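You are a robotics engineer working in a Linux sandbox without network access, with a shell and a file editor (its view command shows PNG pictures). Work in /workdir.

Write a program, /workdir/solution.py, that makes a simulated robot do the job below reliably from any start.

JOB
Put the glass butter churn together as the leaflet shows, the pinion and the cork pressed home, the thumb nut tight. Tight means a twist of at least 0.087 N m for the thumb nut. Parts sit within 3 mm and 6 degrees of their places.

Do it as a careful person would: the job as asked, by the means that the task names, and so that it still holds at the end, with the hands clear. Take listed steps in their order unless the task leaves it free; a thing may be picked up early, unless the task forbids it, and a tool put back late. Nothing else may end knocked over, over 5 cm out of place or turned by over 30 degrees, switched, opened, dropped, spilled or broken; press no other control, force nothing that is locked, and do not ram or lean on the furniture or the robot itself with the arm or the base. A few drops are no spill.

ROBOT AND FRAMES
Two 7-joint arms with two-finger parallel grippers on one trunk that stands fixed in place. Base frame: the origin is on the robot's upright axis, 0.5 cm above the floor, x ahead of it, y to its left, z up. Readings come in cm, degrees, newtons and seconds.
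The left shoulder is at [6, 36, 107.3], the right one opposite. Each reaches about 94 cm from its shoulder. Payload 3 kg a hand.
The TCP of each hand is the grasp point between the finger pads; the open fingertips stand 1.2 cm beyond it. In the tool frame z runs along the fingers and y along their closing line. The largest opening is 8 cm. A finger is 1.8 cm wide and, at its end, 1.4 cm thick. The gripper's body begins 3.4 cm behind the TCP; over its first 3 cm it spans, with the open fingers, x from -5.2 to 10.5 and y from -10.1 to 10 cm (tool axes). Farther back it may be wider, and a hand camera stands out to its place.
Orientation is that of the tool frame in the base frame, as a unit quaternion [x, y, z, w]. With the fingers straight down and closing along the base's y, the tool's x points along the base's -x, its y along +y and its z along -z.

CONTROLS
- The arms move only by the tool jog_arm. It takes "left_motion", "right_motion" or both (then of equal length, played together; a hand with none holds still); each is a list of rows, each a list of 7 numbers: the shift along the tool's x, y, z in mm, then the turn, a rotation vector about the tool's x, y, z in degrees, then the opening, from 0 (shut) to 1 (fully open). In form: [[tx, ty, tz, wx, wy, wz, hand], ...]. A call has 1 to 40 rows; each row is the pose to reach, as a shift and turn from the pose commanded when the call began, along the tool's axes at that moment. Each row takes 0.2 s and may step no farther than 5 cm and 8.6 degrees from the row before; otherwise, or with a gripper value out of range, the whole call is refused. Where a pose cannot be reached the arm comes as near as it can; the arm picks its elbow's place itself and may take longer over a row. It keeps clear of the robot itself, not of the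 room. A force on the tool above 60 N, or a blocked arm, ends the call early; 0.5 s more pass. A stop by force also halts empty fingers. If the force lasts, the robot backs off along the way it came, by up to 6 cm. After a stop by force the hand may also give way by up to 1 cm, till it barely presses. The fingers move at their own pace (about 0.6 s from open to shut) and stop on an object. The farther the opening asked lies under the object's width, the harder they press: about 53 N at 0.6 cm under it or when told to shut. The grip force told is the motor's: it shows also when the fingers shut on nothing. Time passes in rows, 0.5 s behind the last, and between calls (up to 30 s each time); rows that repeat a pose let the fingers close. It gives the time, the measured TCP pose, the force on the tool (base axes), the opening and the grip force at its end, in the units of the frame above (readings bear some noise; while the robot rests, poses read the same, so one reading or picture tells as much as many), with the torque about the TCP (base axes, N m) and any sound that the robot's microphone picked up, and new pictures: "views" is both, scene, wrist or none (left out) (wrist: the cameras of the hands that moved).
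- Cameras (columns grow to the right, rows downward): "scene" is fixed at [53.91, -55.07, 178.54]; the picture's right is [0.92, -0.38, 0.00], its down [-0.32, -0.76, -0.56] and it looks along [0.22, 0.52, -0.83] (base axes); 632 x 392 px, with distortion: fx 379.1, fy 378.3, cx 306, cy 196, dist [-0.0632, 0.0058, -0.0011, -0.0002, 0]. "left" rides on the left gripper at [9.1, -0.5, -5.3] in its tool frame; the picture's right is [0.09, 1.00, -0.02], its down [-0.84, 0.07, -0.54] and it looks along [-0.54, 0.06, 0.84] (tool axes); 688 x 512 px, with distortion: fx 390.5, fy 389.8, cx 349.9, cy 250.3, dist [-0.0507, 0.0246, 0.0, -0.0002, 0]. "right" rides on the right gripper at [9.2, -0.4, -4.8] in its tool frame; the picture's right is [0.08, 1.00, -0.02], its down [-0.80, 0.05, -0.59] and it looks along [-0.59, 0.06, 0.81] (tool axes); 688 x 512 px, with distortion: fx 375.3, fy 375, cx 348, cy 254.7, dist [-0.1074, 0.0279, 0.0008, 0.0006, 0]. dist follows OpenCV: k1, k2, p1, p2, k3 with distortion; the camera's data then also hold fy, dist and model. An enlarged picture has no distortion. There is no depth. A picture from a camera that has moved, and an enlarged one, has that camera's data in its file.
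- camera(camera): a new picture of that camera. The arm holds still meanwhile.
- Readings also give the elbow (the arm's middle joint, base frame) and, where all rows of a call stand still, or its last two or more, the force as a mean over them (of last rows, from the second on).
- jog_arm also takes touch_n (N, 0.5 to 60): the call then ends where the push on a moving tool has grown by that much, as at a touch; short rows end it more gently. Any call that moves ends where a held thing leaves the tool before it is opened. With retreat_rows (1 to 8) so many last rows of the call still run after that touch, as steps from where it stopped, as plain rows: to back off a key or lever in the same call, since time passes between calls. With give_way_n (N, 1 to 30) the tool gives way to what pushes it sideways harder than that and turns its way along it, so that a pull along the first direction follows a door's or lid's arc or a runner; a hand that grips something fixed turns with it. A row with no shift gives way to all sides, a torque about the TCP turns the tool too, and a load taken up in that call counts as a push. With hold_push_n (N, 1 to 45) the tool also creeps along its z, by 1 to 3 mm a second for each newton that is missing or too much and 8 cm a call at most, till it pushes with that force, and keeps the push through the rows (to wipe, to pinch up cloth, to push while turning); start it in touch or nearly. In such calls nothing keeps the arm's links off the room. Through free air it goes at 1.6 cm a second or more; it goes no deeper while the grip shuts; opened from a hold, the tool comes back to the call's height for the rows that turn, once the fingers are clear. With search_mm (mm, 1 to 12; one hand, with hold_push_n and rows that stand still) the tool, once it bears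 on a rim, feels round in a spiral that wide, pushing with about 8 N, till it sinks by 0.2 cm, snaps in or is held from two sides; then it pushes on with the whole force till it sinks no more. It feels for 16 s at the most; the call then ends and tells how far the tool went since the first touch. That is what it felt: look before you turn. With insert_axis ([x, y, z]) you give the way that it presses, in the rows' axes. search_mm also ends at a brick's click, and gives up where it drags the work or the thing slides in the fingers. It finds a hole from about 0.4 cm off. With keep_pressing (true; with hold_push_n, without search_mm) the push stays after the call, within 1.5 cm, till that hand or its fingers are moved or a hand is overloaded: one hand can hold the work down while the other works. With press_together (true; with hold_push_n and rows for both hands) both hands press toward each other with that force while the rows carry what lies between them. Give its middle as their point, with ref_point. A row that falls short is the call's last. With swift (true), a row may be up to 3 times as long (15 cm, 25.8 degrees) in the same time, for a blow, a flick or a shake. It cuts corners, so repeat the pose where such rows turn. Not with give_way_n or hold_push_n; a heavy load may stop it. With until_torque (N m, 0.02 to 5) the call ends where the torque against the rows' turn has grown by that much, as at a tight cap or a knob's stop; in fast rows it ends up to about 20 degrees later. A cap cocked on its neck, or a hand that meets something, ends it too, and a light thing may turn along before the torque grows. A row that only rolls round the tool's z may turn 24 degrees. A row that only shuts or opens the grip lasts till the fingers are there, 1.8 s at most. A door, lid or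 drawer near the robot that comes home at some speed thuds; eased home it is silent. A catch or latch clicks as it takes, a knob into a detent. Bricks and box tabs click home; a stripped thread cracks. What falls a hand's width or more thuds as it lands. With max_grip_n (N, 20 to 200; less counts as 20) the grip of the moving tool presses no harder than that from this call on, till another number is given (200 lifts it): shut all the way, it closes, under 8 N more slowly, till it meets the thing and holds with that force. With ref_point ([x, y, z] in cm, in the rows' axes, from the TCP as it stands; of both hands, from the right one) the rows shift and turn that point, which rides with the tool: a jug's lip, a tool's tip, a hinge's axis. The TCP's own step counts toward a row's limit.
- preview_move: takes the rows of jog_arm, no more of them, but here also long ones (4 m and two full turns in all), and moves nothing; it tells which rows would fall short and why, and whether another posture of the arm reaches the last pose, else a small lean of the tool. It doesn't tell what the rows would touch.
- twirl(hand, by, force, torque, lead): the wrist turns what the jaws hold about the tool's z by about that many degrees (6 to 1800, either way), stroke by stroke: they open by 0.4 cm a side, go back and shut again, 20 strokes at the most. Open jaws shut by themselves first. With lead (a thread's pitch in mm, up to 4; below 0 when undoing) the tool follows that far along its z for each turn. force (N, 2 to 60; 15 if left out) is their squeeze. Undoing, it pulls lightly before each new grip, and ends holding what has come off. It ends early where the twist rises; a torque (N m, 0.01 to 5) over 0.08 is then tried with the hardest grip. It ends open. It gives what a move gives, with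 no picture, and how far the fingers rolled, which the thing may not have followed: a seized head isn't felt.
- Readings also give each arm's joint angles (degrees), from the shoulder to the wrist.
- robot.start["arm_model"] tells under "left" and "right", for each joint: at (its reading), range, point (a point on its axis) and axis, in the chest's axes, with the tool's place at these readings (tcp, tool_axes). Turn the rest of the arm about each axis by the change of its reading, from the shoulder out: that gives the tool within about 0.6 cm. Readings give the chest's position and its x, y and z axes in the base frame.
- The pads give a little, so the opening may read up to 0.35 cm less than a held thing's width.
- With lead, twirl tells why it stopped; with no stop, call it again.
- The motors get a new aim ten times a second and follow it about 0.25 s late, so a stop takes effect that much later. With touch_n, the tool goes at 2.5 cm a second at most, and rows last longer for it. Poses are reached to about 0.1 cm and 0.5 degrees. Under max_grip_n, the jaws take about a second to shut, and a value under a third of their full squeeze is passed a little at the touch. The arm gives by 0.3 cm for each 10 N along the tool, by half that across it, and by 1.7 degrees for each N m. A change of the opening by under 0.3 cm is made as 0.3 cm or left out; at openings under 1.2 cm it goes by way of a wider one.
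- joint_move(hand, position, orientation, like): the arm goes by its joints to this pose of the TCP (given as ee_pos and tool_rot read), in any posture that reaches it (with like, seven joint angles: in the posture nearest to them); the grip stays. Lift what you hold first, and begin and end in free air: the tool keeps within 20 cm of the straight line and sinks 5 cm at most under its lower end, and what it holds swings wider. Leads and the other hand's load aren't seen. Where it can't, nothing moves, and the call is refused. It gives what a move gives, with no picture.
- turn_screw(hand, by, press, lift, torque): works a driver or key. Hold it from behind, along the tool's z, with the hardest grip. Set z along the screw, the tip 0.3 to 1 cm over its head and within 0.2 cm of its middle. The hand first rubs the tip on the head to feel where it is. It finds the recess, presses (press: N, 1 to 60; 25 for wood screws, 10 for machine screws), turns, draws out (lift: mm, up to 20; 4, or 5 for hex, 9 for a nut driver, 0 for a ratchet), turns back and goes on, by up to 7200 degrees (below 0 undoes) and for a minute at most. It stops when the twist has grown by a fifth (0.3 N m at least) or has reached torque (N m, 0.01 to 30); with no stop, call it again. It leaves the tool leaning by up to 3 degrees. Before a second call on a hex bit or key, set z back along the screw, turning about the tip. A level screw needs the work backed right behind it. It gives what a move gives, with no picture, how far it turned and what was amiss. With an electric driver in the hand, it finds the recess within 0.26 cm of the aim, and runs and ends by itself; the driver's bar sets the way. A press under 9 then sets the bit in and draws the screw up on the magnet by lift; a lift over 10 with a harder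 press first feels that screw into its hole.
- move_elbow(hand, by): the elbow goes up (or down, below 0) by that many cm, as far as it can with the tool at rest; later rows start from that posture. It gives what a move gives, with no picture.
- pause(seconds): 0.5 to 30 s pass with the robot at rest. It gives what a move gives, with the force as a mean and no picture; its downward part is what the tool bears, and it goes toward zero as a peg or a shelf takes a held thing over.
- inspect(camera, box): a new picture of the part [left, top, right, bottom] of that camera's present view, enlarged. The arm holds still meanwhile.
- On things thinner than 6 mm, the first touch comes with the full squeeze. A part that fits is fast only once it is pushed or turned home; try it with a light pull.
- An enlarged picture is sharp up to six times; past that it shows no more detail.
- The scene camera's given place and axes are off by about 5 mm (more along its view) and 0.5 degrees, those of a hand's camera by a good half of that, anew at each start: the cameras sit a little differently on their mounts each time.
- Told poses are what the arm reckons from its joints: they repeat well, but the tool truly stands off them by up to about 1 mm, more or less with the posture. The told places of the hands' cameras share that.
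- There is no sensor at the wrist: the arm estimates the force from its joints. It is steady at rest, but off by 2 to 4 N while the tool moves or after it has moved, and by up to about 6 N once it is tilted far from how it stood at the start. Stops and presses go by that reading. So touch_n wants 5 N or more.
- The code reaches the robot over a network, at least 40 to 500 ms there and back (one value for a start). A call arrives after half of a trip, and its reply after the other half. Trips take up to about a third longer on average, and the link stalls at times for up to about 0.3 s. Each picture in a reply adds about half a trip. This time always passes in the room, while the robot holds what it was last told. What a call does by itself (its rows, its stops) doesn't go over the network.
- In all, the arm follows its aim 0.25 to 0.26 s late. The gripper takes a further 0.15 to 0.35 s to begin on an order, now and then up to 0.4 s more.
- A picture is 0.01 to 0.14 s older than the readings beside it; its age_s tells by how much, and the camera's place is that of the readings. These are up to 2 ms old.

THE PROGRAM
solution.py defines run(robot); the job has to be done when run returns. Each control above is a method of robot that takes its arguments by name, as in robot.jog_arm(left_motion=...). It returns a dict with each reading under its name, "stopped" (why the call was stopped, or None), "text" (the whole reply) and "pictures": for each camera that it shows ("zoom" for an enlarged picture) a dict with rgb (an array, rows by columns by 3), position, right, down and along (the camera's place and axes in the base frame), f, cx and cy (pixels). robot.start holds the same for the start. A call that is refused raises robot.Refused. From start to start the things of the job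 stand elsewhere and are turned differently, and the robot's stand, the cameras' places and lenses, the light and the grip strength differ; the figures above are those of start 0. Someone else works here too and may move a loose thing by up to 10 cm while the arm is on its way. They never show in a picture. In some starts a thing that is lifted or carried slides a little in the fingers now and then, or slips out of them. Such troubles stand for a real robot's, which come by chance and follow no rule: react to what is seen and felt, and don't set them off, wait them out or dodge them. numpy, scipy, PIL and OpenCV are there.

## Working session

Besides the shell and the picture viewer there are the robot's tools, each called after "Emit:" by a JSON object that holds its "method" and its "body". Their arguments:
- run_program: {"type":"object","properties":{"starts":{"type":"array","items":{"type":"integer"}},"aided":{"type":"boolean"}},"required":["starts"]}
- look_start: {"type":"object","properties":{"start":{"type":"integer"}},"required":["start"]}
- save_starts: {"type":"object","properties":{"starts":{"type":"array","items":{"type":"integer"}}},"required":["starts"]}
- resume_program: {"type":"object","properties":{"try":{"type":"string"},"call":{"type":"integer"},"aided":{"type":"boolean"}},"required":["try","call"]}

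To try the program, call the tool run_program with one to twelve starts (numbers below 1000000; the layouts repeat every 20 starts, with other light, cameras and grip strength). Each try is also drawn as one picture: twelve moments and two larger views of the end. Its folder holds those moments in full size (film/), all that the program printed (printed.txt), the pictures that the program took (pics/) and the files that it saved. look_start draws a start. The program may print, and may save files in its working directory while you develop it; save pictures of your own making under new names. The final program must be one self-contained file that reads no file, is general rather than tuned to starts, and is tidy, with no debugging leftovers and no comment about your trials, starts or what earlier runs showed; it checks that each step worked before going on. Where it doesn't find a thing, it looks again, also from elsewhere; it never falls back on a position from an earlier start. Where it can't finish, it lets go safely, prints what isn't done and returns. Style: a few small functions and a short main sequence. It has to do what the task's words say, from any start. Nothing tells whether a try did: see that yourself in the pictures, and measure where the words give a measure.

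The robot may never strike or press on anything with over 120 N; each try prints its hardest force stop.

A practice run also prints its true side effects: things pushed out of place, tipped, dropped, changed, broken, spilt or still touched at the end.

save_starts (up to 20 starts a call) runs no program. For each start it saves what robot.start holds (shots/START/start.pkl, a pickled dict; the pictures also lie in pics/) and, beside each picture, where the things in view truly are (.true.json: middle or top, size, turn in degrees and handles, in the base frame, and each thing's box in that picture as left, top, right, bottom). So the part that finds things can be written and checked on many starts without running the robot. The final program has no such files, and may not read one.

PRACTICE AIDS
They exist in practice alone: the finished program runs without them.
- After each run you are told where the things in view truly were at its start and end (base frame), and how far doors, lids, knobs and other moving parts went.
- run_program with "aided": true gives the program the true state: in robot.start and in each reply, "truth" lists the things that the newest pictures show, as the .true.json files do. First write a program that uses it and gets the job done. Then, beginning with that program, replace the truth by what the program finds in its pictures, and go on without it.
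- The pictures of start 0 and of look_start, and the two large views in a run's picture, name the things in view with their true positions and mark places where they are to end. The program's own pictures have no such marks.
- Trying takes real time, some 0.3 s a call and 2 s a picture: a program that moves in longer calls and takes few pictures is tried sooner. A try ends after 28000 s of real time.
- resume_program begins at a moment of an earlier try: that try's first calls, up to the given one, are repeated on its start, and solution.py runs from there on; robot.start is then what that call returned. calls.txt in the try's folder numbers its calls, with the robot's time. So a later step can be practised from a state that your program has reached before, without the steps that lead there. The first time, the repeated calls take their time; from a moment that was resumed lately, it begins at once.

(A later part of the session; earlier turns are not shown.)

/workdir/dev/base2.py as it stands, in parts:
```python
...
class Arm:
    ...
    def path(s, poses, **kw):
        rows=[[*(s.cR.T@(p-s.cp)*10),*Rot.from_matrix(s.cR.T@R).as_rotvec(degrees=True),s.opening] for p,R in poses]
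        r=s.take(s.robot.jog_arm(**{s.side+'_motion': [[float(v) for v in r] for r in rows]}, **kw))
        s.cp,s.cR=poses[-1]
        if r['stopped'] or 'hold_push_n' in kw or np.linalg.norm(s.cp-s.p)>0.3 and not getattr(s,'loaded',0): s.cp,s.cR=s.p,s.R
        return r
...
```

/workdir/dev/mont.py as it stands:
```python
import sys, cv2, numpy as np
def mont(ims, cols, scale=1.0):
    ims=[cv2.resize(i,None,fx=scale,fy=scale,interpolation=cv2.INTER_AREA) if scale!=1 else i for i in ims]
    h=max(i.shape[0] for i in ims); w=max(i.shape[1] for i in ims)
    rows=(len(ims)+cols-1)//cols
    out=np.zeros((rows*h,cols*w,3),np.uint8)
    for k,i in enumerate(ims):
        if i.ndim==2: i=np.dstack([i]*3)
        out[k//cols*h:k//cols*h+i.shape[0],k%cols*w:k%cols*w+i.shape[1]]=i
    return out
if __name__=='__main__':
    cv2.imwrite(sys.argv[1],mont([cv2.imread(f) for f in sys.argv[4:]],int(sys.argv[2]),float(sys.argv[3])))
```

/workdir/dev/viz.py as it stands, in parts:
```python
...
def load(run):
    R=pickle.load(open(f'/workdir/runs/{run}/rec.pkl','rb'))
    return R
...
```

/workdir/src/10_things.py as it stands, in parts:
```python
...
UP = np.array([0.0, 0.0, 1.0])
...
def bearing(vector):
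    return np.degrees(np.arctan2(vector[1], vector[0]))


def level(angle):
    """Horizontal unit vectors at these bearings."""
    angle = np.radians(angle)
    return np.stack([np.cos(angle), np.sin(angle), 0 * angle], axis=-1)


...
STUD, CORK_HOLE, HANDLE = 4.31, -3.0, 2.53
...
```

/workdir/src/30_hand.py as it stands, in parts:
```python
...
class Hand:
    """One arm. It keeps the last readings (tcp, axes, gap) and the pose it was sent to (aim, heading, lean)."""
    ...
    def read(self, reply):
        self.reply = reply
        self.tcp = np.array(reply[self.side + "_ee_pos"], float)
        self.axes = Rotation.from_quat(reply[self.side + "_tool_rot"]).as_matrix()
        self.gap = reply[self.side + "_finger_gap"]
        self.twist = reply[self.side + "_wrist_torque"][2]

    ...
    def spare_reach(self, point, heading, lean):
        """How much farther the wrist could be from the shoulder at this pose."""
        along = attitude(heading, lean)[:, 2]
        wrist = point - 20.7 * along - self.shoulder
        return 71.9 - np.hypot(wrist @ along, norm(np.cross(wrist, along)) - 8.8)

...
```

```bash
cd /workdir && cat src/20_vision.py
```

```text
# ---------------------------------------------------------------- seeing

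# Ranges of log(red / green) and log(blue / green), less those of the surroundings.
COLOURS = {
    "teal": ((-1.5, -0.18), (-0.3, 0.5)),
    "red": ((0.38, 3.0), (-0.45, 0.8)),
    "brass": ((0.04, 0.6), (-4.0, -0.38)),
    "wood": ((0.08, 0.42), (-0.65, -0.04)),
    "steel": ((-0.25, -0.025), (0.05, 0.45)),
}


def sample(image, pixels):
    """The image's values at these pixels; zero outside it."""
    flat = pixels.reshape(-1, 2).astype(np.float32)
    grid = np.pad(flat, ((0, -len(flat) % 1024), (0, 0))).reshape(-1, 1024, 2)
    values = cv2.remap(image, grid, None, cv2.INTER_LINEAR).reshape(-1, *image.shape[2:])
    return values[:len(flat)].reshape(pixels.shape[:-1] + image.shape[2:])


class View:
    """A hand camera's picture, with the camera's place corrected as the hand has found it to be."""

    def __init__(self, picture, hand):
        self.rgb = np.asarray(picture["rgb"], np.float32)
        self.size = np.array(self.rgb.shape[1::-1])
        self.focal = np.array([picture["f"], picture.get("fy", picture["f"])])
        self.middle = np.array([picture["cx"], picture["cy"]])
        self.dist = np.array(picture.get("dist", np.zeros(5)), float)
        self.tcp, self.tool, self.gap = hand.tcp, hand.axes, hand.gap
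        told = np.column_stack([picture[key] for key in ("right", "down", "along")])
        twist = hand.axes @ hand.camera_turn @ hand.axes.T
        self.eye = hand.tcp + twist @ (picture["position"] - hand.tcp) + hand.axes @ hand.camera_shift
        self.axes = twist @ told
        self.smooth = cv2.GaussianBlur(self.rgb, (0, 0), 1.0)

    def project(self, points):
        seen = (points - self.eye) @ self.axes
        flat = seen[..., :2] / np.maximum(seen[..., 2:], 0.1)
        square = np.minimum((flat ** 2).sum(-1, keepdims=True), 2)
        return self.middle + self.focal * flat * (1 + square * (self.dist[0] + square * self.dist[1]))

    def ray(self, pixel):
        flat = ((np.asarray(pixel) - self.middle) / self.focal).reshape(1, 1, 2)
        ray = self.axes @ np.append(cv2.undistortPoints(flat, np.eye(3), self.dist), 1)
        return ray / norm(ray)

    def density(self, point):
        """Pixels per cm at a point."""
        return self.focal[0] / max((point - self.eye) @ self.axes[:, 2], 3)

    def shows(self, points, border=3):
        pixels = self.project(points)
        return np.all((pixels > border) & (pixels < self.size - 1 - border), axis=-1)

    def mask(self, colour, window):
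        """Where a colour stands out from the `window` pixels around it."""
        logs = np.log(self.smooth + 6)
        hue = logs - logs[..., [1]]
        small = np.clip(128 + 100 * hue[4::8, 4::8], 0, 255).astype(np.uint8)
        half = int(np.clip(window / 16, 3, 40))
        around = cv2.medianBlur(np.pad(small, ((half, half), (half, half), (0, 0)), "reflect"), 2 * half + 1)
        hue -= (cv2.resize(around[half:-half, half:-half], tuple(self.size)) - 127.5) / 100
        low, high = np.transpose(COLOURS[colour])
        return np.all((hue[..., ::2] > low) & (hue[..., ::2] < high), axis=-1).astype(np.float32)

    def grain(self, blur):
        """Each pixel's edge direction as a vector of the doubled angle, up to 1 long at a clear edge."""
        image = cv2.GaussianBlur(self.rgb, (0, 0), blur)
        dy, dx = np.gradient(image * blur, axis=(0, 1))
        xx, yy, xy = (dx * dx).sum(-1), (dy * dy).sum(-1), (dx * dy).sum(-1)
        return (np.dstack([xx - yy, 2 * xy]) / (xx + yy + 12)[..., None]).astype(np.float32)


def behind_thing(points, eye, thing):
    """Which points a thing's drums hide from the eye."""
    start = thing.local(points)
    way = thing.local(eye) - start
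    hidden = np.zeros(len(points), bool)
    for radius, bottom, top, x in thing.shape.drums:
        enter = np.maximum((bottom + 0.02 - start[:, 2]) / way[:, 2], 0)
        leave = (top - 0.02 - start[:, 2]) / way[:, 2]
        off = start[:, :2] - [x, 0]
        nearest = np.clip(-(off * way[:, :2]).sum(1) / (norm(way[:, :2]) ** 2 + 1e-9), enter, leave)
        hidden |= (enter < leave) & (norm(off + nearest[:, None] * way[:, :2]) < radius - 0.004)
    return hidden


def behind_fingers(points, view):
    start = (points - view.tcp) @ view.tool
    way = (view.eye - points) @ view.tool + 1e-9
    hidden = np.zeros(len(points), bool)
    for box in (((-1.05, -0.06, -1.3), (1.0, 1.45, 1.3)), ((-1.2, 0.5, -4), (1.25, 2.5, -0.5))):
        for side in (-1, 1):
            times = ((np.array(box) + [0, view.gap / 2, 0])[:, None] * [1, side, 1] - start) / way
            hidden |= np.maximum(times.min(0).max(1), 0) < times.max(0).min(1)
    return hidden


def edge_points(shape, eye, spacing, most):
    """Points on a shape's edges as the eye would see them, and the edges' directions there."""
    circles, wires, points, ways = list(shape.rings), list(shape.wires), [], []
    for radius, bottom, top, x in shape.drums:
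        circles += [(radius, top, x), (radius, bottom, x)]
        off = eye[:2] - [x, 0]
        if norm(off) > 1.5 * radius:
            spread = np.degrees(np.arccos(radius / norm(off)))
            sides = level(bearing(off) + np.array([-spread, spread])) * radius + [x, 0, 0]
            wires += [(side + UP * bottom, side + UP * top) for side in sides]
    for radius, z, x in circles:
        angles = np.linspace(0, 360, int(np.clip(6.3 * radius / spacing, 12, most)), endpoint=False)
        points.append(level(angles) * radius + [x, 0, z])
        ways.append(level(angles + 90))
    starts, ends = np.reshape(wires, (-1, 2, 3)).transpose(1, 0, 2)
    counts = np.ceil(norm(np.cross(ends - starts, eye - ends)) / norm(eye - ends) / spacing - 0.3)
    wire, place = np.nonzero(np.arange(counts.max(initial=0)) < counts[:, None])
    spans = (ends - starts)[wire]
    points.append(starts[wire] + ((place + 0.5) / counts[wire])[:, None] * spans)
    return np.vstack(points), np.vstack(ways + [spans / norm(spans)[:, None]])


def outline(thing, view, spacing, others=(), most=120):
    """A thing's unhidden edge points, in its own frame, and the edges' normals in the picture."""
    points, ways = edge_points(thing.shape, thing.local(view.eye), spacing, most)
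    world = thing.world(points)
    hidden = behind_fingers(world, view) & (thing.name != "pads")
    for body in (thing, *others):
        hidden |= behind_thing(world, view.eye, body)
    along = (view.project(thing.world(points + 0.01 * ways)) - view.project(world))[~hidden]
    return points[~hidden], along[:, ::-1] * [1, -1] / (norm(along)[:, None] + 1e-9)


def edge_match(view, grain, thing, shifts, others):
    """How many of the thing's edge points agree with the picture after each of these shifts, and out of how many."""
    points, normals = outline(thing, view, 0.25, others, most=24)
    if len(points) < 8:
        return np.zeros(len(shifts)), 8
    nx, ny = normals.T
    edges = sample(grain, view.project(thing.world(points) + shifts[:, None]))
    return (edges[..., 0] * (nx * nx - ny * ny) + edges[..., 1] * 2 * nx * ny).sum(1), len(points)


def colour_match(view, thing, shifts):
    """How much of the thing's colour shows where it should after each of these shifts."""
    if not thing.shape.colour:
        return np.ones(len(shifts))
    radius, z = thing.shape.patch
    patch = thing.world(level(np.arange(0, 360, 30)) * radius + UP * z)
    mask = view.mask(thing.shape.colour, 6 * thing.cylinders()[:, 3].max() * view.density(thing.foot))
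    return sample(mask, view.project(patch + shifts[:, None])).mean(1)


def search(view, guess, radius, step, yaws=(0,), count=1, others=()):
    """The best matches for a thing on a level grid around a guess, each at least 2 cm from the better ones."""
    ticks = np.arange(-round(radius / step), round(radius / step) + 1) * step
    shifts = np.stack(np.meshgrid(ticks, ticks, [0.0]), -1).reshape(-1, 3)
    shifts = shifts[norm(shifts) < radius + step / 2]
    colours = colour_match(view, guess, shifts) if radius > 3 else np.zeros(len(shifts))
    likely = np.argsort(-colours)[:2000 if len(yaws) > 1 else None]
    shifts, grain = shifts[likely], view.grain(max(0.7, 0.4 * step * view.density(guess.foot)))
    turned = [replace(guess, axes=guess.axes @ turn(UP * yaw)) for yaw in yaws]
    agreeing, totals = zip(*(edge_match(view, grain, thing, shifts, others) for thing in turned))
    scores = 0.4 * colours[likely] + np.array(agreeing) / np.mean(totals)
    found = []
    for _ in range(count):
        yaw, place = np.unravel_index(scores.argmax(), scores.shape)
        found.append(replace(turned[yaw], foot=guess.foot + shifts[place]))
        scores[:, norm(shifts - shifts[place]) < 2] = -9
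    return found


def nearest_edges(view, pixels, normals, reach):
    """For each pixel, how far along its normal the picture's edge lies, and how clear that is (0 to 1)."""
    offsets = np.arange(-reach - 2, reach + 2.1, 0.5)
    profile = sample(view.smooth, pixels[:, None] + offsets[:, None] * normals[:, None])
    slope, offsets = norm(profile[:, 4:] - profile[:, :-4]) / 2, offsets[3:-3]
    before, here, after = slope[:, :-2], slope[:, 1:-1], slope[:, 2:]
    merit = np.sqrt(here) * (here >= before) * (here > after) * np.exp(-0.7 * (offsets / reach) ** 2)
    best = (np.arange(len(pixels)), merit.argmax(1))
    fraction = (after - before)[best] / np.maximum(2 * (2 * here - before - after)[best], 1e-6)
    clear = (merit[best] > 0) * here[best] ** 2 / (here[best] ** 2 + 4)
    return offsets[best[1]] + 0.5 * np.clip(fraction, -0.5, 0.5), clear


def edge_errors(view, thing, reach, others):
    """The distances from a thing's edges to the picture's, how clear those are, and how a nudge moves them."""
    points, normals = outline(thing, view, 5 / view.density(thing.foot), others)
    shown = view.shows(thing.world(points), reach + 3)
    points, normals = points[shown], normals[shown]
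    if len(points) < 8:
        return np.zeros(1), np.zeros(1), np.zeros((1, 8))
    pixels = view.project(thing.world(points))
    slopes = [((view.project(thing.nudged(step).world(points)) - pixels) * normals).sum(1) * 1e3
              for step in np.eye(8) / 1e3]
    return *nearest_edges(view, pixels, normals, reach), np.column_stack(slopes)


def freedom(place=1.0, height=0.05, tilt=0.0, yaw=10.0, width=0.0, tallness=0.0):
    """How far a fit may take each of a thing's numbers from the guess."""
    return np.array([place, place, height, tilt, tilt, yaw, width, tallness]) + 1e-6


def fit(views, guess, spread, others=(), reach=8):
    """Pulls a thing's edges onto the pictures'. Gives the thing and the share of its edges that are there."""
    step = np.zeros(8)
    for reach in np.ceil(np.geomspace(reach, 1.9, 6)):
        errors = [edge_errors(view, guess.nudged(step), reach, others) for view in views]
        distance, clear, slopes = map(np.concatenate, zip(*errors))
        change = np.zeros(8)
        for tolerance in reach * np.array([1, 0.5, 0.35, 0.3]):
            weights = 0.3 * clear / (1 + ((distance - slopes @ change) / tolerance) ** 2) ** 2
            normal = (slopes.T * weights) @ slopes + np.diag(spread ** -2)
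            change = np.linalg.solve(normal, (slopes.T * weights) @ distance - step / spread ** 2)
        step += change
    return guess.nudged(step), np.mean((clear > 0.4) & (abs(distance - slopes @ change) < 1.3))


def place_pads(views, pads):
    """Shifts the finger pads to where the pictures go from their black to the fingers' white."""
    ticks = np.arange(-1.4, 1.41, 0.08)
    shifts = np.stack(np.meshgrid(ticks, ticks, ticks), -1).reshape(-1, 1, 3)
    score = -0.05 * norm(shifts[:, 0]) ** 2
    for view, side in zip(views, (-1, 1)):
        seams = np.vstack([np.linspace(*seam, 8) for seam in PAD_SEAMS]) * [1, side, 1]
        light = np.log(view.smooth.mean(-1) + 30)
        inner, outer = (pads.world(seams + [0, side * off, 0]) + shifts for off in (-0.07, 0.07))
        contrast = sample(light, view.project(outer)) - sample(light, view.project(inner))
        score += np.where(view.shows(inner) & view.shows(outer), np.minimum(contrast, 0.5), 0.25).mean(1)
    return replace(pads, foot=pads.foot + shifts[score.argmax(), 0])


def recognise(view, guess, slack, spread, others=()):
    """Finds a thing up to `slack` away from a guess, at any turn, and fits it."""
    reach = np.clip(0.15 * view.density(guess.foot), 5, 14)
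    rough = search(view, guess, slack, max(slack / 12, 0.05), guess.shape.yaws, others=others)[0]
    if guess.shape.turns:
        rough = fit([view], rough, spread, others, reach)[0]
        rough = search(view, rough, 0, 0.12, guess.shape.turns, others=others)[0]
    return fit([view], rough, spread, others, reach)


def rough_lid(views):
    """The lid's place and size, from its patch of colour in two or more pictures."""
    sights = []
    for view in views:
        mask = cv2.morphologyEx(view.mask("teal", 600).astype(np.uint8), cv2.MORPH_OPEN, np.ones((5, 5)))
        outlines = cv2.findContours(mask, cv2.RETR_EXTERNAL, cv2.CHAIN_APPROX_NONE)[0]
        discs = [(cv2.contourArea(cv2.convexHull(line)), *cv2.minEnclosingCircle(line)) for line in outlines]
        discs = [(area, middle) for area, middle, radius in discs if radius > 25 and area > 2.4 * radius ** 2]
        if discs:
            area, middle = max(discs)
            sights.append((view, np.eye(3) - np.outer(view.ray(middle), view.ray(middle)), np.sqrt(area / np.pi)))
    if len(sights) < 2:
        return None
    top = np.linalg.solve(sum(across for _, across, _ in sights), sum(across @ view.eye for view, across, _ in sights))
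    width = np.median([radius / view.density(top) for view, _, radius in sights]) / 5.7
    return Thing("lid", top - UP * 1.2, np.array([width, width, 1])) if 0.7 < width < 1.35 else None
```

```bash
cd /workdir && cat runs/016_start40/printed.txt | cut -c1-220
```

```text
    1 #6 calibrate True (array([-0.57,  0.08,  0.33]), 'q0.98 v[2, 3]')
    9 #11 calibrate True (array([ 0.18,  0.32, -0.05]), 'q0.88 v[5, 6]')
   17 #14 rough_lid  
   19 #16 rough_lid lid[69.63 22.31 83.79] y0 t0.0 ERR[-0.07  0.11 -0.31] y-137 t0 
   19 #17 glance lid[69.59 22.5  83.7 ] y137 t0.0 ERR[-0.11  0.3  -0.4 ] y0 t0 v10 (lid q0.81)
   19 #17 take_measure  82.82 [90.74 90.74 88.1 ] true 83.2 [90.52 90.52 88.15]
   19 #17 > scan   jar paddle
   22 #20  glance  v12 (jar q0.29)
   22 #21  glance paddle[72.32 32.13 83.74] y119 t0.0 ERR[-0.08  0.13 -0.36] y0 t0 v13 (paddle q0.71)
   26 #24  glance jar[74.27 -1.78 83.01] y0 t0.0 ERR[ 0.07  0.02 -0.19] y174 t0 v15 (jar q0.64)
   30 #27 glance lid[69.63 22.28 83.79] y138 t0.0 ERR[-0.07  0.08 -0.31] y1 t0 v16 (lid q0.86)
   33 #30 glance lid[69.57 22.27 83.78] y138 t0.0 ERR[-0.13  0.07 -0.32] y1 t0 v17 (lid q0.87)
   33 #30 examine lid[69.63 22.28 84.  ] y138 t0.0 ERR[-0.07  0.08 -0.1 ] y1 t0 
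   33 #30 take_measure  83.12 [89.62 89.62 88.07] true 83.2 [90.52 90.52 88.15]
   36 #33 glance paddle[72.35 32.06 83.75] y120 t0.0 ERR[-0.05  0.06 -0.35] y1 t0 v18 (paddle q0.87)
   37 #35 glance paddle[72.3  32.02 83.75] y120 t0.0 ERR[-0.1   0.02 -0.35] y1 t0 v19 (paddle q0.74)
   37 #35 examine paddle[72.35 32.05 83.75] y120 t0.0 ERR[-0.05  0.05 -0.35] y1 t0 
   37 #35 take_measure  82.85 [89.62 89.62 89.41] true 83.2 [90.52 90.52 88.15]
   37 #35 > install  paddle
   37 #35  plan 0.00 35 -3.42 -28.98 
   37 #35  plan 0.00 35 -3.42 -28.98 
   37 #35  > pick   paddle -3.42 35
   41 #39   glance paddle[72.36 32.03 83.73] y120 t0.0 ERR[-0.04  0.03 -0.37] y1 t0 v20 (paddle q0.89)
   42 #41   glance paddle[72.31 32.04 83.62] y120 t0.0 ERR[-0.09  0.04 -0.48] y1 t0 v21 (paddle q0.76)
   42 #41   examine paddle[72.35 32.03 83.82] y120 t0.0 ERR[-0.05  0.03 -0.28] y1 t0 
   50 #48   check_hold  paddle[72.3  32.02 86.34] y119 t0.5 ERR[-0.1   0.12 -0.26] y0 t0 q0.67 v[22] gap 0.65 in hand [-7.82  0.03 11.51]
   50 #48  > thread_on   paddle -28.98
   56 #52   glance jar[74.24 -1.72 83.1 ] y-0 t0.0 ERR[ 0.04  0.08 -0.1 ] y174 t0 v23 (jar q0.80)
   56 #52   find_entry [74.24 -1.72 86.  ] ('q0.80 v[23]', array([69.7 , 22.2 , 86.96]))
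   58 #55   check_hold  paddle[74.14 -1.78 95.47] y94 t0.5 ERR[-0.06  0.12 -0.23] y-0 t0 q0.77 v[24] gap 0.65 in hand [-7.77  0.01 11.55]
   67 #59   lower -0.15 
   70 #61  > check_seat   paddle
   72 #64   glance jar[74.22 -1.74 83.14] y-0 t0.0 ERR[ 0.02  0.06 -0.06] y174 t0 v25 (jar q0.91)
   72 #65   glance paddle[74.25 -1.75 83.81] y4 t0.2 ERR[-0.05  0.15 -0.29] y-90 t0 v26 (paddle q0.93)
   72 #65 > install  lid
   72 #65  plan 0.01 35 -12.19 -28.96 
   72 #65  plan 12.81 35 62.81 -43.96 
   72 #65  > turn_round   lid 28.43
   72 #65   plan 0.06 0 112.81 2.81 
   72 #65   > pick   lid 112.81 0
   80 #69    glance lid[69.62 22.28 84.03] y137 t0.1 ERR[-0.08  0.08 -0.07] y0 t0 v27 (lid q0.89)
   82 #71    glance lid[69.65 22.25 84.01] y138 t0.6 ERR[-0.05  0.05 -0.09] y1 t0 v28 (lid q0.77)
   82 #71    examine lid[69.63 22.27 84.02] y138 t0.3 ERR[-0.07  0.07 -0.08] y1 t0 
   88 #76    check_hold  lid[69.68 22.26 86.58] y137 t0.2 ERR[-0.02  0.06 -0.02] y0 t0 q0.71 v[29] gap 2.0 in hand [-0.03  0.03  2.71]
   94 #80     jog {'touch_n'} stopped in row 9 (left hand): the force on the tool changed by as much as was asked; the c [69.66 22.27 86.7 ] f [0.0, -1.9, 0.2] gap 2.0
   94 #80   lower -0.01 
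   97 #82  plan 0.01 35 -12.21 -28.96 
   97 #82  plan 0.01 35 -12.21 -28.96 
   97 #82  > pick   lid -12.21 35
  102 #87   glance lid[69.71 22.28 83.97] y27 t0.1 ERR[ 0.01  0.08 -0.13] y0 t0 v30 (lid q0.91)
  103 #89   glance lid[69.69 22.27 84.01] y27 t0.3 ERR[-0.01  0.07 -0.09] y0 t0 v31 (lid q0.85)
  103 #89   examine lid[69.7  22.28 83.99] y27 t0.1 ERR[ 0.    0.08 -0.11] y0 t0 
  108 #94   check_hold  lid[69.66 22.25 86.47] y27 t0.3 ERR[-0.04  0.05 -0.03] y0 t0 q0.89 v[32] gap 2.11 in hand [-1.41  0.04  2.61]
  108 #94  > thread_on   lid -28.96
  113 #97   glance jar[74.23 -1.74 83.13] y-0 t0.0 ERR[ 0.03  0.06 -0.07] y174 t0 v33 (jar q0.54)
  113 #98   glance paddle[74.28 -1.78 83.8 ] y4 t0.1 ERR[-0.02  0.12 -0.3 ] y-90 t0 v34 (paddle q0.87)
  113 #98   find_entry [74.26 -1.8  98.46] ('q0.87 v[34]', array([ 67.3 ,   2.2 , 115.64]))
  115 #100   check_hold  lid[74.22 -1.6  99.16] y2 t0.5 ERR[ 0.02  0.1  -0.04] y0 t0 q0.83 v[35] gap 2.05 in hand [-1.5   0.01  2.55]
  129 #110   lower -0.09 
  131 #112  > check_seat   lid
  132 #114   glance lid[74.3  -1.84 93.9 ] y2 t0.2 ERR[ 0.    0.06 -0.1 ] y0 t0 v36 (lid q0.86)
  132 #115   glance lid[74.31 -1.84 93.88] y2 t0.1 ERR[ 0.01  0.06 -0.12] y0 t0 v37 (lid q0.82)
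  136 #116 > scan   wheel pinion washer nut cork
  138 #119  glance wheel[ 72.23 -27.25  85.18] y147 t0.0 ERR[ 0.03 -0.05  0.18] y-0 t0 v39 (wheel q0.85)
  138 #120  glance pinion[ 65.41 -16.77  84.32] y30 t0.0 ERR[-0.09 -0.07  0.22] y-30 t0 v40 (pinion q0.90)
  138 #121  glance washer[ 74.44 -35.43  85.26] y-0 t0.0 ERR[-0.06  0.07  0.26] y3 t0 v41 (washer q0.96)
  138 #122  glance nut[ 64.46 -35.82  83.99] y-0 t0.0 ERR[-0.14 -0.12 -0.11] y-95 t0 v42 (nut q0.77)
  138 #123  glance cork[ 75.42 -18.43  84.33] y-0 t0.0 ERR[-0.08 -0.03  0.03] y125 t0 v43 (cork q0.85)
  138 #123 > install  pinion
  138 #123  plan 0.00 35 17.92 26.55 
  138 #123  plan 0.00 35 17.92 26.55 
  138 #123  > pick   pinion 17.92 35
  145 #126   glance pinion[ 65.46 -16.67  84.23] y30 t0.2 ERR[-0.04  0.03  0.13] y-30 t0 v44 (pinion q0.86)
  146 #128   glance pinion[ 65.5  -16.64  84.2 ] y30 t0.9 ERR[-0.    0.06  0.1 ] y-30 t0 v45 (pinion q0.96)
  146 #128   examine pinion[ 65.46 -16.66  84.06] y30 t0.7 ERR[-0.04  0.04 -0.04] y-30 t0 
  152 #133   check_hold  pinion[ 65.51 -16.62  86.65] y30 t1.3 ERR[ 0.01 -0.02  0.05] y-30 t0 q0.92 v[46] gap 1.65 in hand [-0.65 -0.    1.47]
  152 #133  > thread_on   pinion 26.55
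  156 #137   glance lid[74.32 -1.92 94.07] y2 t0.1 ERR[ 0.02 -0.02  0.07] y0 t0 v47 (lid q0.90)
  156 #137   find_entry [74.31 -1.93 98.77] ('q0.91 v[47]', array([74.3 , -1.9 , 98.63]))
  157 #139   check_hold  pinion[74.39 -1.99 99.3 ] y39 t0.4 ERR[-0.01  0.01  0.1 ] y-29 t1 q0.90 v[48] gap 1.65 in hand [-0.62  0.02  1.51]
  164 #145     jog {'touch_n'} None heard: snap [73.94 -2.01 98.51] f [-1.6, -0.1, 6.0] gap 1.65
  164 #145   lower -0.06 
  167 #146    jog {'hold_push_n'} None [74.11 -1.91 98.45] f [-2.7, -1.8, 44.7] gap 1.65
  171 #148  > check_seat   pinion
  172 #150   glance lid[74.35 -1.93 94.04] y4 t0.1 ERR[ 0.05 -0.03  0.04] y1 t0 v49 (lid q0.81)
  172 #151   glance pinion[74.35 -1.84 96.92] y9 t0.3 ERR[0.05 0.06 0.12] y-59 t0 v50 (pinion q0.93)
  172 #151 > install  wheel
  172 #151  plan 0.00 35 7.51 25.40 
  172 #151  plan 34.72 47 47.51 -49.60 
  172 #151  > turn_round   wheel -14.32
  172 #151   plan 0.08 0 32.51 -127.49 
  172 #151   > pick   wheel 32.51 0
  178 #155    glance wheel[ 72.32 -27.2   85.03] y147 t1.3 ERR[ 0.12 -0.    0.03] y0 t0 v51 (wheel q0.79)
  180 #157    glance wheel[ 72.37 -27.16  85.06] y147 t0.3 ERR[0.17 0.04 0.06] y0 t0 v52 (wheel q0.74)
  180 #157    examine wheel[ 72.31 -27.22  84.99] y147 t1.3 ERR[ 0.11 -0.02 -0.01] y0 t0 
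  183 #159      jog {'touch_n'} stopped in row 6 (right hand): the force on the tool changed by as much as was asked; the  [ 69.92 -26.15  87.49] f [-1.1, 0.2, -0.6] gap 2.57
  183 #159    TROUBLE in pick the fingers met something over the wheel
  183 #159   TROUBLE in turn_round the fingers met something over the wheel
  183 #159  TROUBLE in install the fingers met something over the wheel
  183 #159 END cpu 14 pics 53
Traceback (most recent call last):
  File "solution.py", line 1008, in run
    try: _run(robot)
         ~~~~^^^^^^^
  File "solution.py", line 935, in run
    install(bench, name)
    ~~~~~~~^^^^^^^^^^^^^
  File "solution.py", line 980, in g
    try: r=f(*a,**k)
           ~^^^^^^^^
  File "solution.py", line 918, in install
    thread_on(bench, hand, name, take_up(bench, hand, name))
                                 ~~~~~~~^^^^^^^^^^^^^^^^^^^
  File "solution.py", line 855, in take_up
    turn_round(bench, hand, name, seat.yaw + best_take - best_leave)
    ~~~~~~~~~~^^^^^^^^^^^^^^^^^^^^^^^^^^^^^^^^^^^^^^^^^^^^^^^^^^^^^^
  File "solution.py", line 980, in g
    try: r=f(*a,**k)
           ~^^^^^^^^
  File "solution.py", line 839, in turn_round
    pick(bench, hand, name, take, lean)
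    ~~~~^^^^^^^^^^^^^^^^^^^^^^^^^^^^^^^
  File "solution.py", line 980, in g
    try: r=f(*a,**k)
           ~^^^^^^^^
  File "solution.py", line 801, in pick
    raise Trouble(f"the fingers met something over the {name}")
<run_path>.Trouble: the fingers met something over the wheel
```

```bash
cd /workdir && ls runs/016_start40 && sed -n '140,162p' runs/016_start40/calls.txt | cut -c1-400; cat dev/lib.py dev/show.py dev/viz.py | head -60
```

```text
calls.txt
film
film.png
fits.pkl
pics
printed.txt
rec.pkl
solution.py
140 158.4 s jog_arm
141 159.2 s jog_arm
142 160.0 s jog_arm
143 160.8 s jog_arm
144 161.6 s jog_arm
145 164.4 s jog_arm
146 167.0 s jog_arm
147 169.8 s jog_arm
148 171.0 s jog_arm
149 172.2 s jog_arm
150 172.3 s inspect
151 172.7 s inspect
152 174.9 s jog_arm
153 177.3 s jog_arm
154 178.5 s jog_arm
155 178.6 s inspect
156 179.9 s jog_arm
157 180.0 s inspect
158 181.1 s jog_arm
159 183.1 s jog_arm
import glob,sys,pickle,json,time
sys.path.insert(0,'/workdir/dev')
from mont import mont
for _f in sorted(glob.glob('/workdir/src/*.py')): exec(compile(open(_f).read(),_f,'exec'))
np.set_printoptions(suppress=True, precision=2, linewidth=200)
exec(open('/workdir/dev/viz.py').read())
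"""show.py run view... : draws the best fits on recorded views"""
exec(open('/workdir/dev/lib.py').read())
run=sys.argv[1]; R=load(run); F=pickle.load(open(f'/workdir/runs/{run}/fits.pkl','rb')); ims=[]
for a in sys.argv[2:]:
    i=int(a.rstrip('r')); f=[x for x in F if x[0]==[i]]
    if f and a[-1]!='r': b=max(f,key=lambda x:x[2]); ims.append(draw(view(R[i]),[Thing(**b[1])],[Thing(**o) for o in b[3]],f'{i} {b[1]["name"]} {b[2]:.2f}'))
    else: ims.append(draw(view(R[i]),[],text=str(i)))
n=len(ims); cv2.imwrite('/tmp/a.png',mont(ims,2 if n<5 else 3 if n<10 else 4,.9 if n<5 else .7 if n<10 else .55))
from types import SimpleNamespace as NS
def mkview(d,cal=None,tint=np.zeros(2)):
    h=NS(tcp=np.array(d['p']),axes=np.array(d['R']),gap=d['gap'],tint=tint,camera_turn=np.eye(3),camera_shift=np.zeros(3))
    if cal is not None: h.camera_turn,h.camera_shift=cal
    return View(d['pic'],h)
def draw(view,things,others=(),text=''):
    im=np.clip(view.rgb[...,::-1],0,255).astype(np.uint8).copy()
    for t in things:
        pts,_=outline(t,view,7/view.density(t.foot),others)
        for u in view.project(t.world(pts)):
            if np.all(abs(u)<5000): cv2.circle(im,(int(u[0]*8),int(u[1]*8)),8,(0,255,255),-1,cv2.LINE_AA,3)
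    cv2.putText(im,text,(5,22),0,.7,(0,0,0),4); cv2.putText(im,text,(5,22),0,.7,(255,255,255),1)
    return im
def load(run):
    R=pickle.load(open(f'/workdir/runs/{run}/rec.pkl','rb'))
    return R
def view(d,cal=None,tint=None):
    pic=dict(d['pic'],rgb=cv2.imdecode(d['pic']['png'],1))
    return mkview(dict(d,pic=pic),d['cal'] if cal is None else cal,d['tint'] if tint is None else tint)
def true_thing(n,T):
    t=T[n]; sx=T['jar']['size'][0]/11.6; sz=T['jar']['size'][2]/13.16
    return Thing(n,np.array([*t['centre'][:2],t['foot_top_z'][0]]),np.array([sx,sx,sz]),turn(UP*t['yaw']))
NOCAL=(np.eye(3),np.zeros(3))
def tint_of(R,side):
    return np.median(np.vstack([chroma(view(d).rgb)[:300].reshape(-1,2) for d in R if d['tag']=='survey' and d['side']==side]),0)
def zooms(R,n): return [d for d in R if d['tag']==n and 'dist' not in d['pic']]
STARTS=[20,21,22,23,25,30,33,36]
```

```bash
cd /workdir && python3 - <<'E'
exec(open('dev/lib.py').read())
R=load('016_start40')
for i in range(44,53):
    d=R[i]; print(i,d['p'],bearing(d['R'][:,1])+90,np.degrees(np.arcsin(d['R'][2,0])),np.degrees(np.arcsin(d['R'][2,1])),d['gap'])
E
```

```text
44 [ 61.26 -18.07  90.06] 17.71572300807378 34.85090138846966 0.01534621482635368 2.92
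45 [ 65.17 -16.76  87.96] 17.75482507355406 34.75967843553011 -0.10953951952855277 2.92
46 [ 65.22 -16.72  88.23] 17.64677068341895 34.764774178648004 -0.14338300995344197 1.65
47 [ 70.57  -3.79 101.71] 26.384611655387488 35.77877608840596 -0.10693661278126797 1.65
48 [ 74.03  -2.15 100.89] 26.365762179123557 36.32965302331101 -0.23814571605568874 1.65
49 [ 69.86  -4.25 100.11] 26.84960208471812 36.35763165266874 -0.1967455475805991 2.86
50 [ 69.86  -4.25 100.11] 26.84960208471812 36.35763165266874 -0.1967455475805991 2.86
51 [ 66.62 -28.4   91.41] 32.61981387491737 -2.4827474871410375 -0.48788333703048414 2.57
52 [ 69.95 -26.07  89.95] 32.61981387491737 -2.4827474871410375 -0.48788333703048414 2.57
```

```bash
cd /workdir && cp solution.py /tmp/sol_log.py && cat > solution.py <<'E'
import numpy as np
from scipy.spatial.transform import Rotation as Ro
def run(robot):
    def show(tag,r,t=False):
        R=Ro.from_quat(r['right_tool_rot']).as_matrix()
        print(tag,r['time'],r['right_ee_pos'],'lean',round(np.degrees(np.arcsin(R[2,0])),2),r['right_wrist_force'],r['right_wrist_torque'],r['right_finger_gap'])
        if t: print(r['text'][:600])
        return R
    R=show('start',robot.start)
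    r=robot.jog_arm(right_motion=[[0,0,0,0,0,0,0]]*10,hold_push_n=45,insert_axis=[float(v) for v in -R[2]]); show('press',r,True)
    r=robot.pause(seconds=1); show('pause',r)
    r=robot.jog_arm(right_motion=[[0,0,0,0,0,0,0]]*2); R=show('still',r)
    r=robot.jog_arm(right_motion=[[0,0,0,0,0,0,0]]*5,hold_push_n=2,insert_axis=[float(v) for v in -R[2]]); show('ease',r,True)
    r=robot.jog_arm(right_motion=[[0,0,0,0,0,0,.36]]*2); show('open',r)
    r=robot.jog_arm(right_motion=[[*map(float,R[2]*25*k/3),0,0,0,.36] for k in (1,2,3)]); show('up',r)
E
```

```text
(no output)
```

Emit:
{"method": "resume_program", "body": {"try": "016_start40", "call": 145}}

```text
start 40: the program ran to its end; ended at 174 s after 6 calls; force stops 0; side effects: the hand isn't clear of churn paddle; picture: runs/017_start40/film.png
truly, at the start (base frame, cm): butter churn jar middle [74.2, -1.8, 89.0], turned -174.0 degrees; churn paddle middle [72.4, 32.0, 91.3], turned 119.0 degrees; churn lid middle [69.7, 22.2, 86.6], turned 137.0 degrees; crank wheel middle [72.2, -27.2, 87.8], turned 147.0 degrees; steel washer middle [74.5, -35.5, 85.1], turned -3.0 degrees; cork bung middle [75.5, -18.4, 85.2], turned -125.0 degrees; brass pinion middle [65.5, -16.7, 84.9], turned 60.0 degrees; thumb nut middle [64.6, -35.7, 84.8], turned 95.0 degrees; churn lid board middle [69.3, 26.1, 84.7], turned -86.0 degrees; churn gear board middle [70.5, -27.1, 84.1], turned -93.0 degrees; breakfast bowl middle [89.3, 15.8, 86.5], turned 1.0 degrees; apple ring middle [88.6, -28.9, 83.5], turned 1.0 degrees
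truly, at the end (base frame, cm): butter churn jar middle [74.2, -1.8, 89.0], turned -174.0 degrees; churn paddle middle [74.3, -1.9, 91.3], turned 93.0 degrees; churn lid middle [74.4, -1.8, 96.5], turned 2.0 degrees; crank wheel middle [72.2, -27.2, 87.8], turned 147.0 degrees; steel washer middle [74.5, -35.5, 85.1], turned -3.0 degrees; cork bung middle [75.5, -18.4, 85.2], turned -125.0 degrees; brass pinion middle [74.4, -1.9, 97.6], turned 68.0 degrees; thumb nut middle [64.6, -35.7, 84.8], turned 95.0 degrees; apple ring middle [87.3, -15.0, 83.5], turned 1.0 degrees; breakfast bowl middle [89.3, 15.8, 86.5], turned 1.0 degrees; churn lid board middle [69.3, 26.1, 84.7], turned -86.0 degrees; apple ring middle [87.9, -21.9, 83.5], turned 1.0 degrees; churn gear board middle [70.5, -27.1, 84.1], turned -93.0 degrees; larder cupboard drawer middle [86.4, -14.2, 70.9], slid to 0.0 (shut 0.0, open 55.8); kitchen scale tare button middle [102.8, 9.2, 85.0], slid to -0.0 (shut 0.0, open 0.2); apple ring middle [104.8, -14.7, 90.3], turned 1.0 degrees
truly, parts that move: kitchen scale tare button slides from 0 (shut) to 2 (open) mm: -0 at the start, -0 to -0 on the way, -0 at the end; linen unit top drawer slides from 0 (shut) to 558 (open) mm: 0 at the start, 0 to 0 on the way, 0 at the end; salad spinner crank turns from 0 (shut) to 360 (open) degrees: -0 at the start, -0 to -0 on the way, -0 at the end; fruit dryer heat dial turns from 0 (shut) to 210 (open) degrees: 0 at the start, 0 to 0 on the way, 0 at the end; larder cupboard drawer slides from 0 (shut) to 558 (open) mm: 0 at the start, 0 to 0 on the way, 0 at the end
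start 164.4 [73.94, -2.03, 98.49] lean 36.25 [-1.6, -0.1, 6.0] [-0.31, -0.11, -0.09] 1.65
press 167.0 [74.11, -1.99, 98.44] lean 38.5 [-2.6, -0.5, 44.7] [-0.26, -0.17, -0.2] 1.65
time: 167.0
left_ee_pos: [57.9, 36.01, 107.97]
left_tool_rot: [0.954, -0.001, 0.301, -0.001]
left_wrist_force: [-0.4, -2.3, 0.3]
left_mean force: [-0.4, -2.27, 0.36]
left_wrist_torque: [0.27, -0.12, 0.1]
left_finger_gap: 3.35
left_grip_force: 0.1
left_joint angles: [12.2, -16.4, -13.6, 148.7, -12.3, 12.6, -171.1]
left_elbow: [5.2, 38.2, 139.91]
right_ee_pos: [74.11, -1.99, 98.44]
right_tool_rot: [0.918, 0.219, 0.32, -0.079]
right_wrist_force: [-2.6, -0.5, 44.7]
right_mean force: [-2.98, -0.95, 36.07]
right_wrist_torque: [-0.26, -0.17, -0.2]
right_finger_gap: 1.65
right_grip_force: 51.6
right_j
pause 168.6 [74.12, -1.96, 98.44] lean 38.59 [-3.0, -1.1, 44.5] [-0.29, -0.22, -0.21] 1.65
still 169.6 [74.12, -1.96, 98.44] lean 38.59 [-3.0, -1.2, 44.4] [-0.28, -0.24, -0.21] 1.65
ease 171.2 [74.08, -2.04, 98.47] lean 36.6 [-1.0, 0.6, 3.9] [-0.21, -0.28, -0.24] 1.65
time: 171.2
left_ee_pos: [58.01, 36.0, 107.92]
left_tool_rot: [0.954, -0.001, 0.3, -0.001]
left_wrist_force: [-0.4, -2.3, 0.4]
left_mean force: [-0.4, -2.28, 0.36]
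left_wrist_torque: [0.25, -0.12, 0.09]
left_finger_gap: 3.35
left_grip_force: 0.0
left_joint angles: [12.2, -16.4, -13.6, 148.7, -12.3, 12.6, -171.1]
left_elbow: [5.2, 38.2, 139.91]
right_ee_pos: [74.08, -2.04, 98.47]
right_tool_rot: [0.924, 0.219, 0.305, -0.075]
right_wrist_force: [-1.0, 0.6, 3.9]
right_mean force: [-0.94, 0.69, 14.17]
right_wrist_torque: [-0.21, -0.28, -0.24]
right_finger_gap: 1.65
right_grip_force: 52.0
right_joi
open 172.6 [74.09, -2.05, 98.36] lean 36.16 [-2.4, 1.2, 1.7] [-0.48, -0.12, -0.37] 2.86
up 173.8 [74.15, -1.96, 100.92] lean 36.06 [-2.0, -1.1, -0.1] [-0.25, -0.38, -0.22] 2.86
```

```bash
cd /workdir
python3 - <<'E'
exec(open('dev/lib.py').read())
import os
print(os.listdir('shots')[:5], os.listdir('shots/0'), os.listdir('shots/0/pics') if os.path.exists('shots/0/pics') else '')
for s in range(20):
    T={}
    for f in glob.glob(f'shots/{s}/**/*.true.json',recursive=True):
        d=json.load(open(f)); d=d if isinstance(d,list) else d.get('things',d)
        for t in d: T[t['name']]=t
    if 'butter churn jar' not in T: print(s,'no jar'); continue
    j=T['butter churn jar']; sx=j['size'][0]/11.6; sz=j['size'][2]/13.16; foot=np.array([*j['centre'][:2],j['foot_top_z'][0]])
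    out=1 if foot[1]>0 else -1
    h=NS(shoulder=np.array([6,36*out,107.3])); yaw=bearing(foot-h.shoulder)+15*out
    p=foot+level(yaw)*STUD*sx+UP*(12.15+6.8)*sz
    print(s,foot,round(sx,2),round(sz,2),[round(min(Hand.spare_reach(h,p,yaw+d,l) for d in(-35,0,35)),1) for l in (0,10,20,28,35,42)])
E
```

```text
['3', '8', '5', '17', '9'] ['start.pkl', 'pics'] ['000_scene.png', '000_left.json', '000_left.png', '000_scene.json', '000_scene.true.json', '000_right.true.json', '000_right.png', '000_left.true.json', '000_right.json']
0 [74.2 -1.8 83.2] 0.91 0.88 [np.float64(-0.6), np.float64(1.8), np.float64(4.1), np.float64(5.7), np.float64(7.0), np.float64(8.1)]
1 [ 72.4 -10.7  96.5] 1.03 1.06 [np.float64(-1.1), np.float64(1.5), np.float64(4.0), np.float64(6.0), np.float64(7.6), np.float64(9.2)]
2 [70.9 -4.  95.8] 1.14 1.12 [np.float64(-2.9), np.float64(-0.3), np.float64(2.2), np.float64(4.2), np.float64(5.8), np.float64(7.4)]
3 [75.6 15.9 83.3] 0.87 0.99 [np.float64(2.9), np.float64(5.3), np.float64(7.7), np.float64(9.3), np.float64(10.6), np.float64(11.8)]
4 [73.7  1.4 84.5] 0.91 0.99 [np.float64(-1.1), np.float64(1.4), np.float64(3.7), np.float64(5.4), np.float64(6.8), np.float64(8.0)]
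5 [70.   9.9 96.1] 1.11 1.08 [np.float64(0.4), np.float64(3.0), np.float64(5.5), np.float64(7.5), np.float64(9.1), np.float64(10.7)]
6 [74.3 11.4 87.3] 0.93 0.9 [np.float64(1.9), np.float64(4.4), np.float64(6.8), np.float64(8.5), np.float64(9.9), np.float64(11.1)]
7 [72.3  1.1 86.8] 0.94 1.0 [np.float64(-0.7), np.float64(1.8), np.float64(4.2), np.float64(5.9), np.float64(7.3), np.float64(8.6)]
8 [75.7 -1.8 91.6] 1.09 0.96 [np.float64(-5.1), np.float64(-2.5), np.float64(-0.1), np.float64(1.7), np.float64(3.2), np.float64(4.5)]
9 [68.   8.9 83.9] 0.87 0.99 [np.float64(7.4), np.float64(9.9), np.float64(12.2), np.float64(13.9), np.float64(15.2), np.float64(16.4)]
10 [73.8 -3.5 85.1] 0.95 1.02 [np.float64(-0.7), np.float64(1.8), np.float64(4.2), np.float64(5.9), np.float64(7.3), np.float64(8.5)]
11 [68.3 12.2 96.5] 1.01 1.07 [np.float64(2.8), np.float64(5.4), np.float64(8.0), np.float64(10.0), np.float64(11.7), np.float64(13.2)]
12 [66.1  1.3 94. ] 1.01 0.98 [np.float64(2.1), np.float64(4.6), np.float64(7.2), np.float64(9.1), np.float64(10.6), np.float64(12.1)]
13 [80.8 -9.3 85.1] 0.94 0.9 [np.float64(-4.3), np.float64(-1.8), np.float64(0.5), np.float64(2.2), np.float64(3.5), np.float64(4.6)]
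14 [62.2  7.8 84.8] 0.93 0.91 [np.float64(11.9), np.float64(14.4), np.float64(16.7), np.float64(18.4), np.float64(19.8), np.float64(21.0)]
15 [67.2 14.2 95.5] 1.11 1.08 [np.float64(4.4), np.float64(7.0), np.float64(9.5), np.float64(11.5), np.float64(13.2), np.float64(14.7)]
16 [ 67.9 -10.8  94.8] 0.97 1.07 [np.float64(3.6), np.float64(6.2), np.float64(8.7), np.float64(10.7), np.float64(12.3), np.float64(13.8)]
17 [65.4  3.4 93.4] 0.97 1.09 [np.float64(3.2), np.float64(5.8), np.float64(8.3), np.float64(10.2), np.float64(11.8), np.float64(13.3)]
18 [70.9 13.2 83.7] 0.88 0.93 [np.float64(6.6), np.float64(9.0), np.float64(11.3), np.float64(13.0), np.float64(14.3), np.float64(15.5)]
19 [70.1 -0.8 91.7] 1.06 1.02 [np.float64(-1.1), np.float64(1.5), np.float64(4.0), np.float64(5.8), np.float64(7.3), np.float64(8.7)]
```

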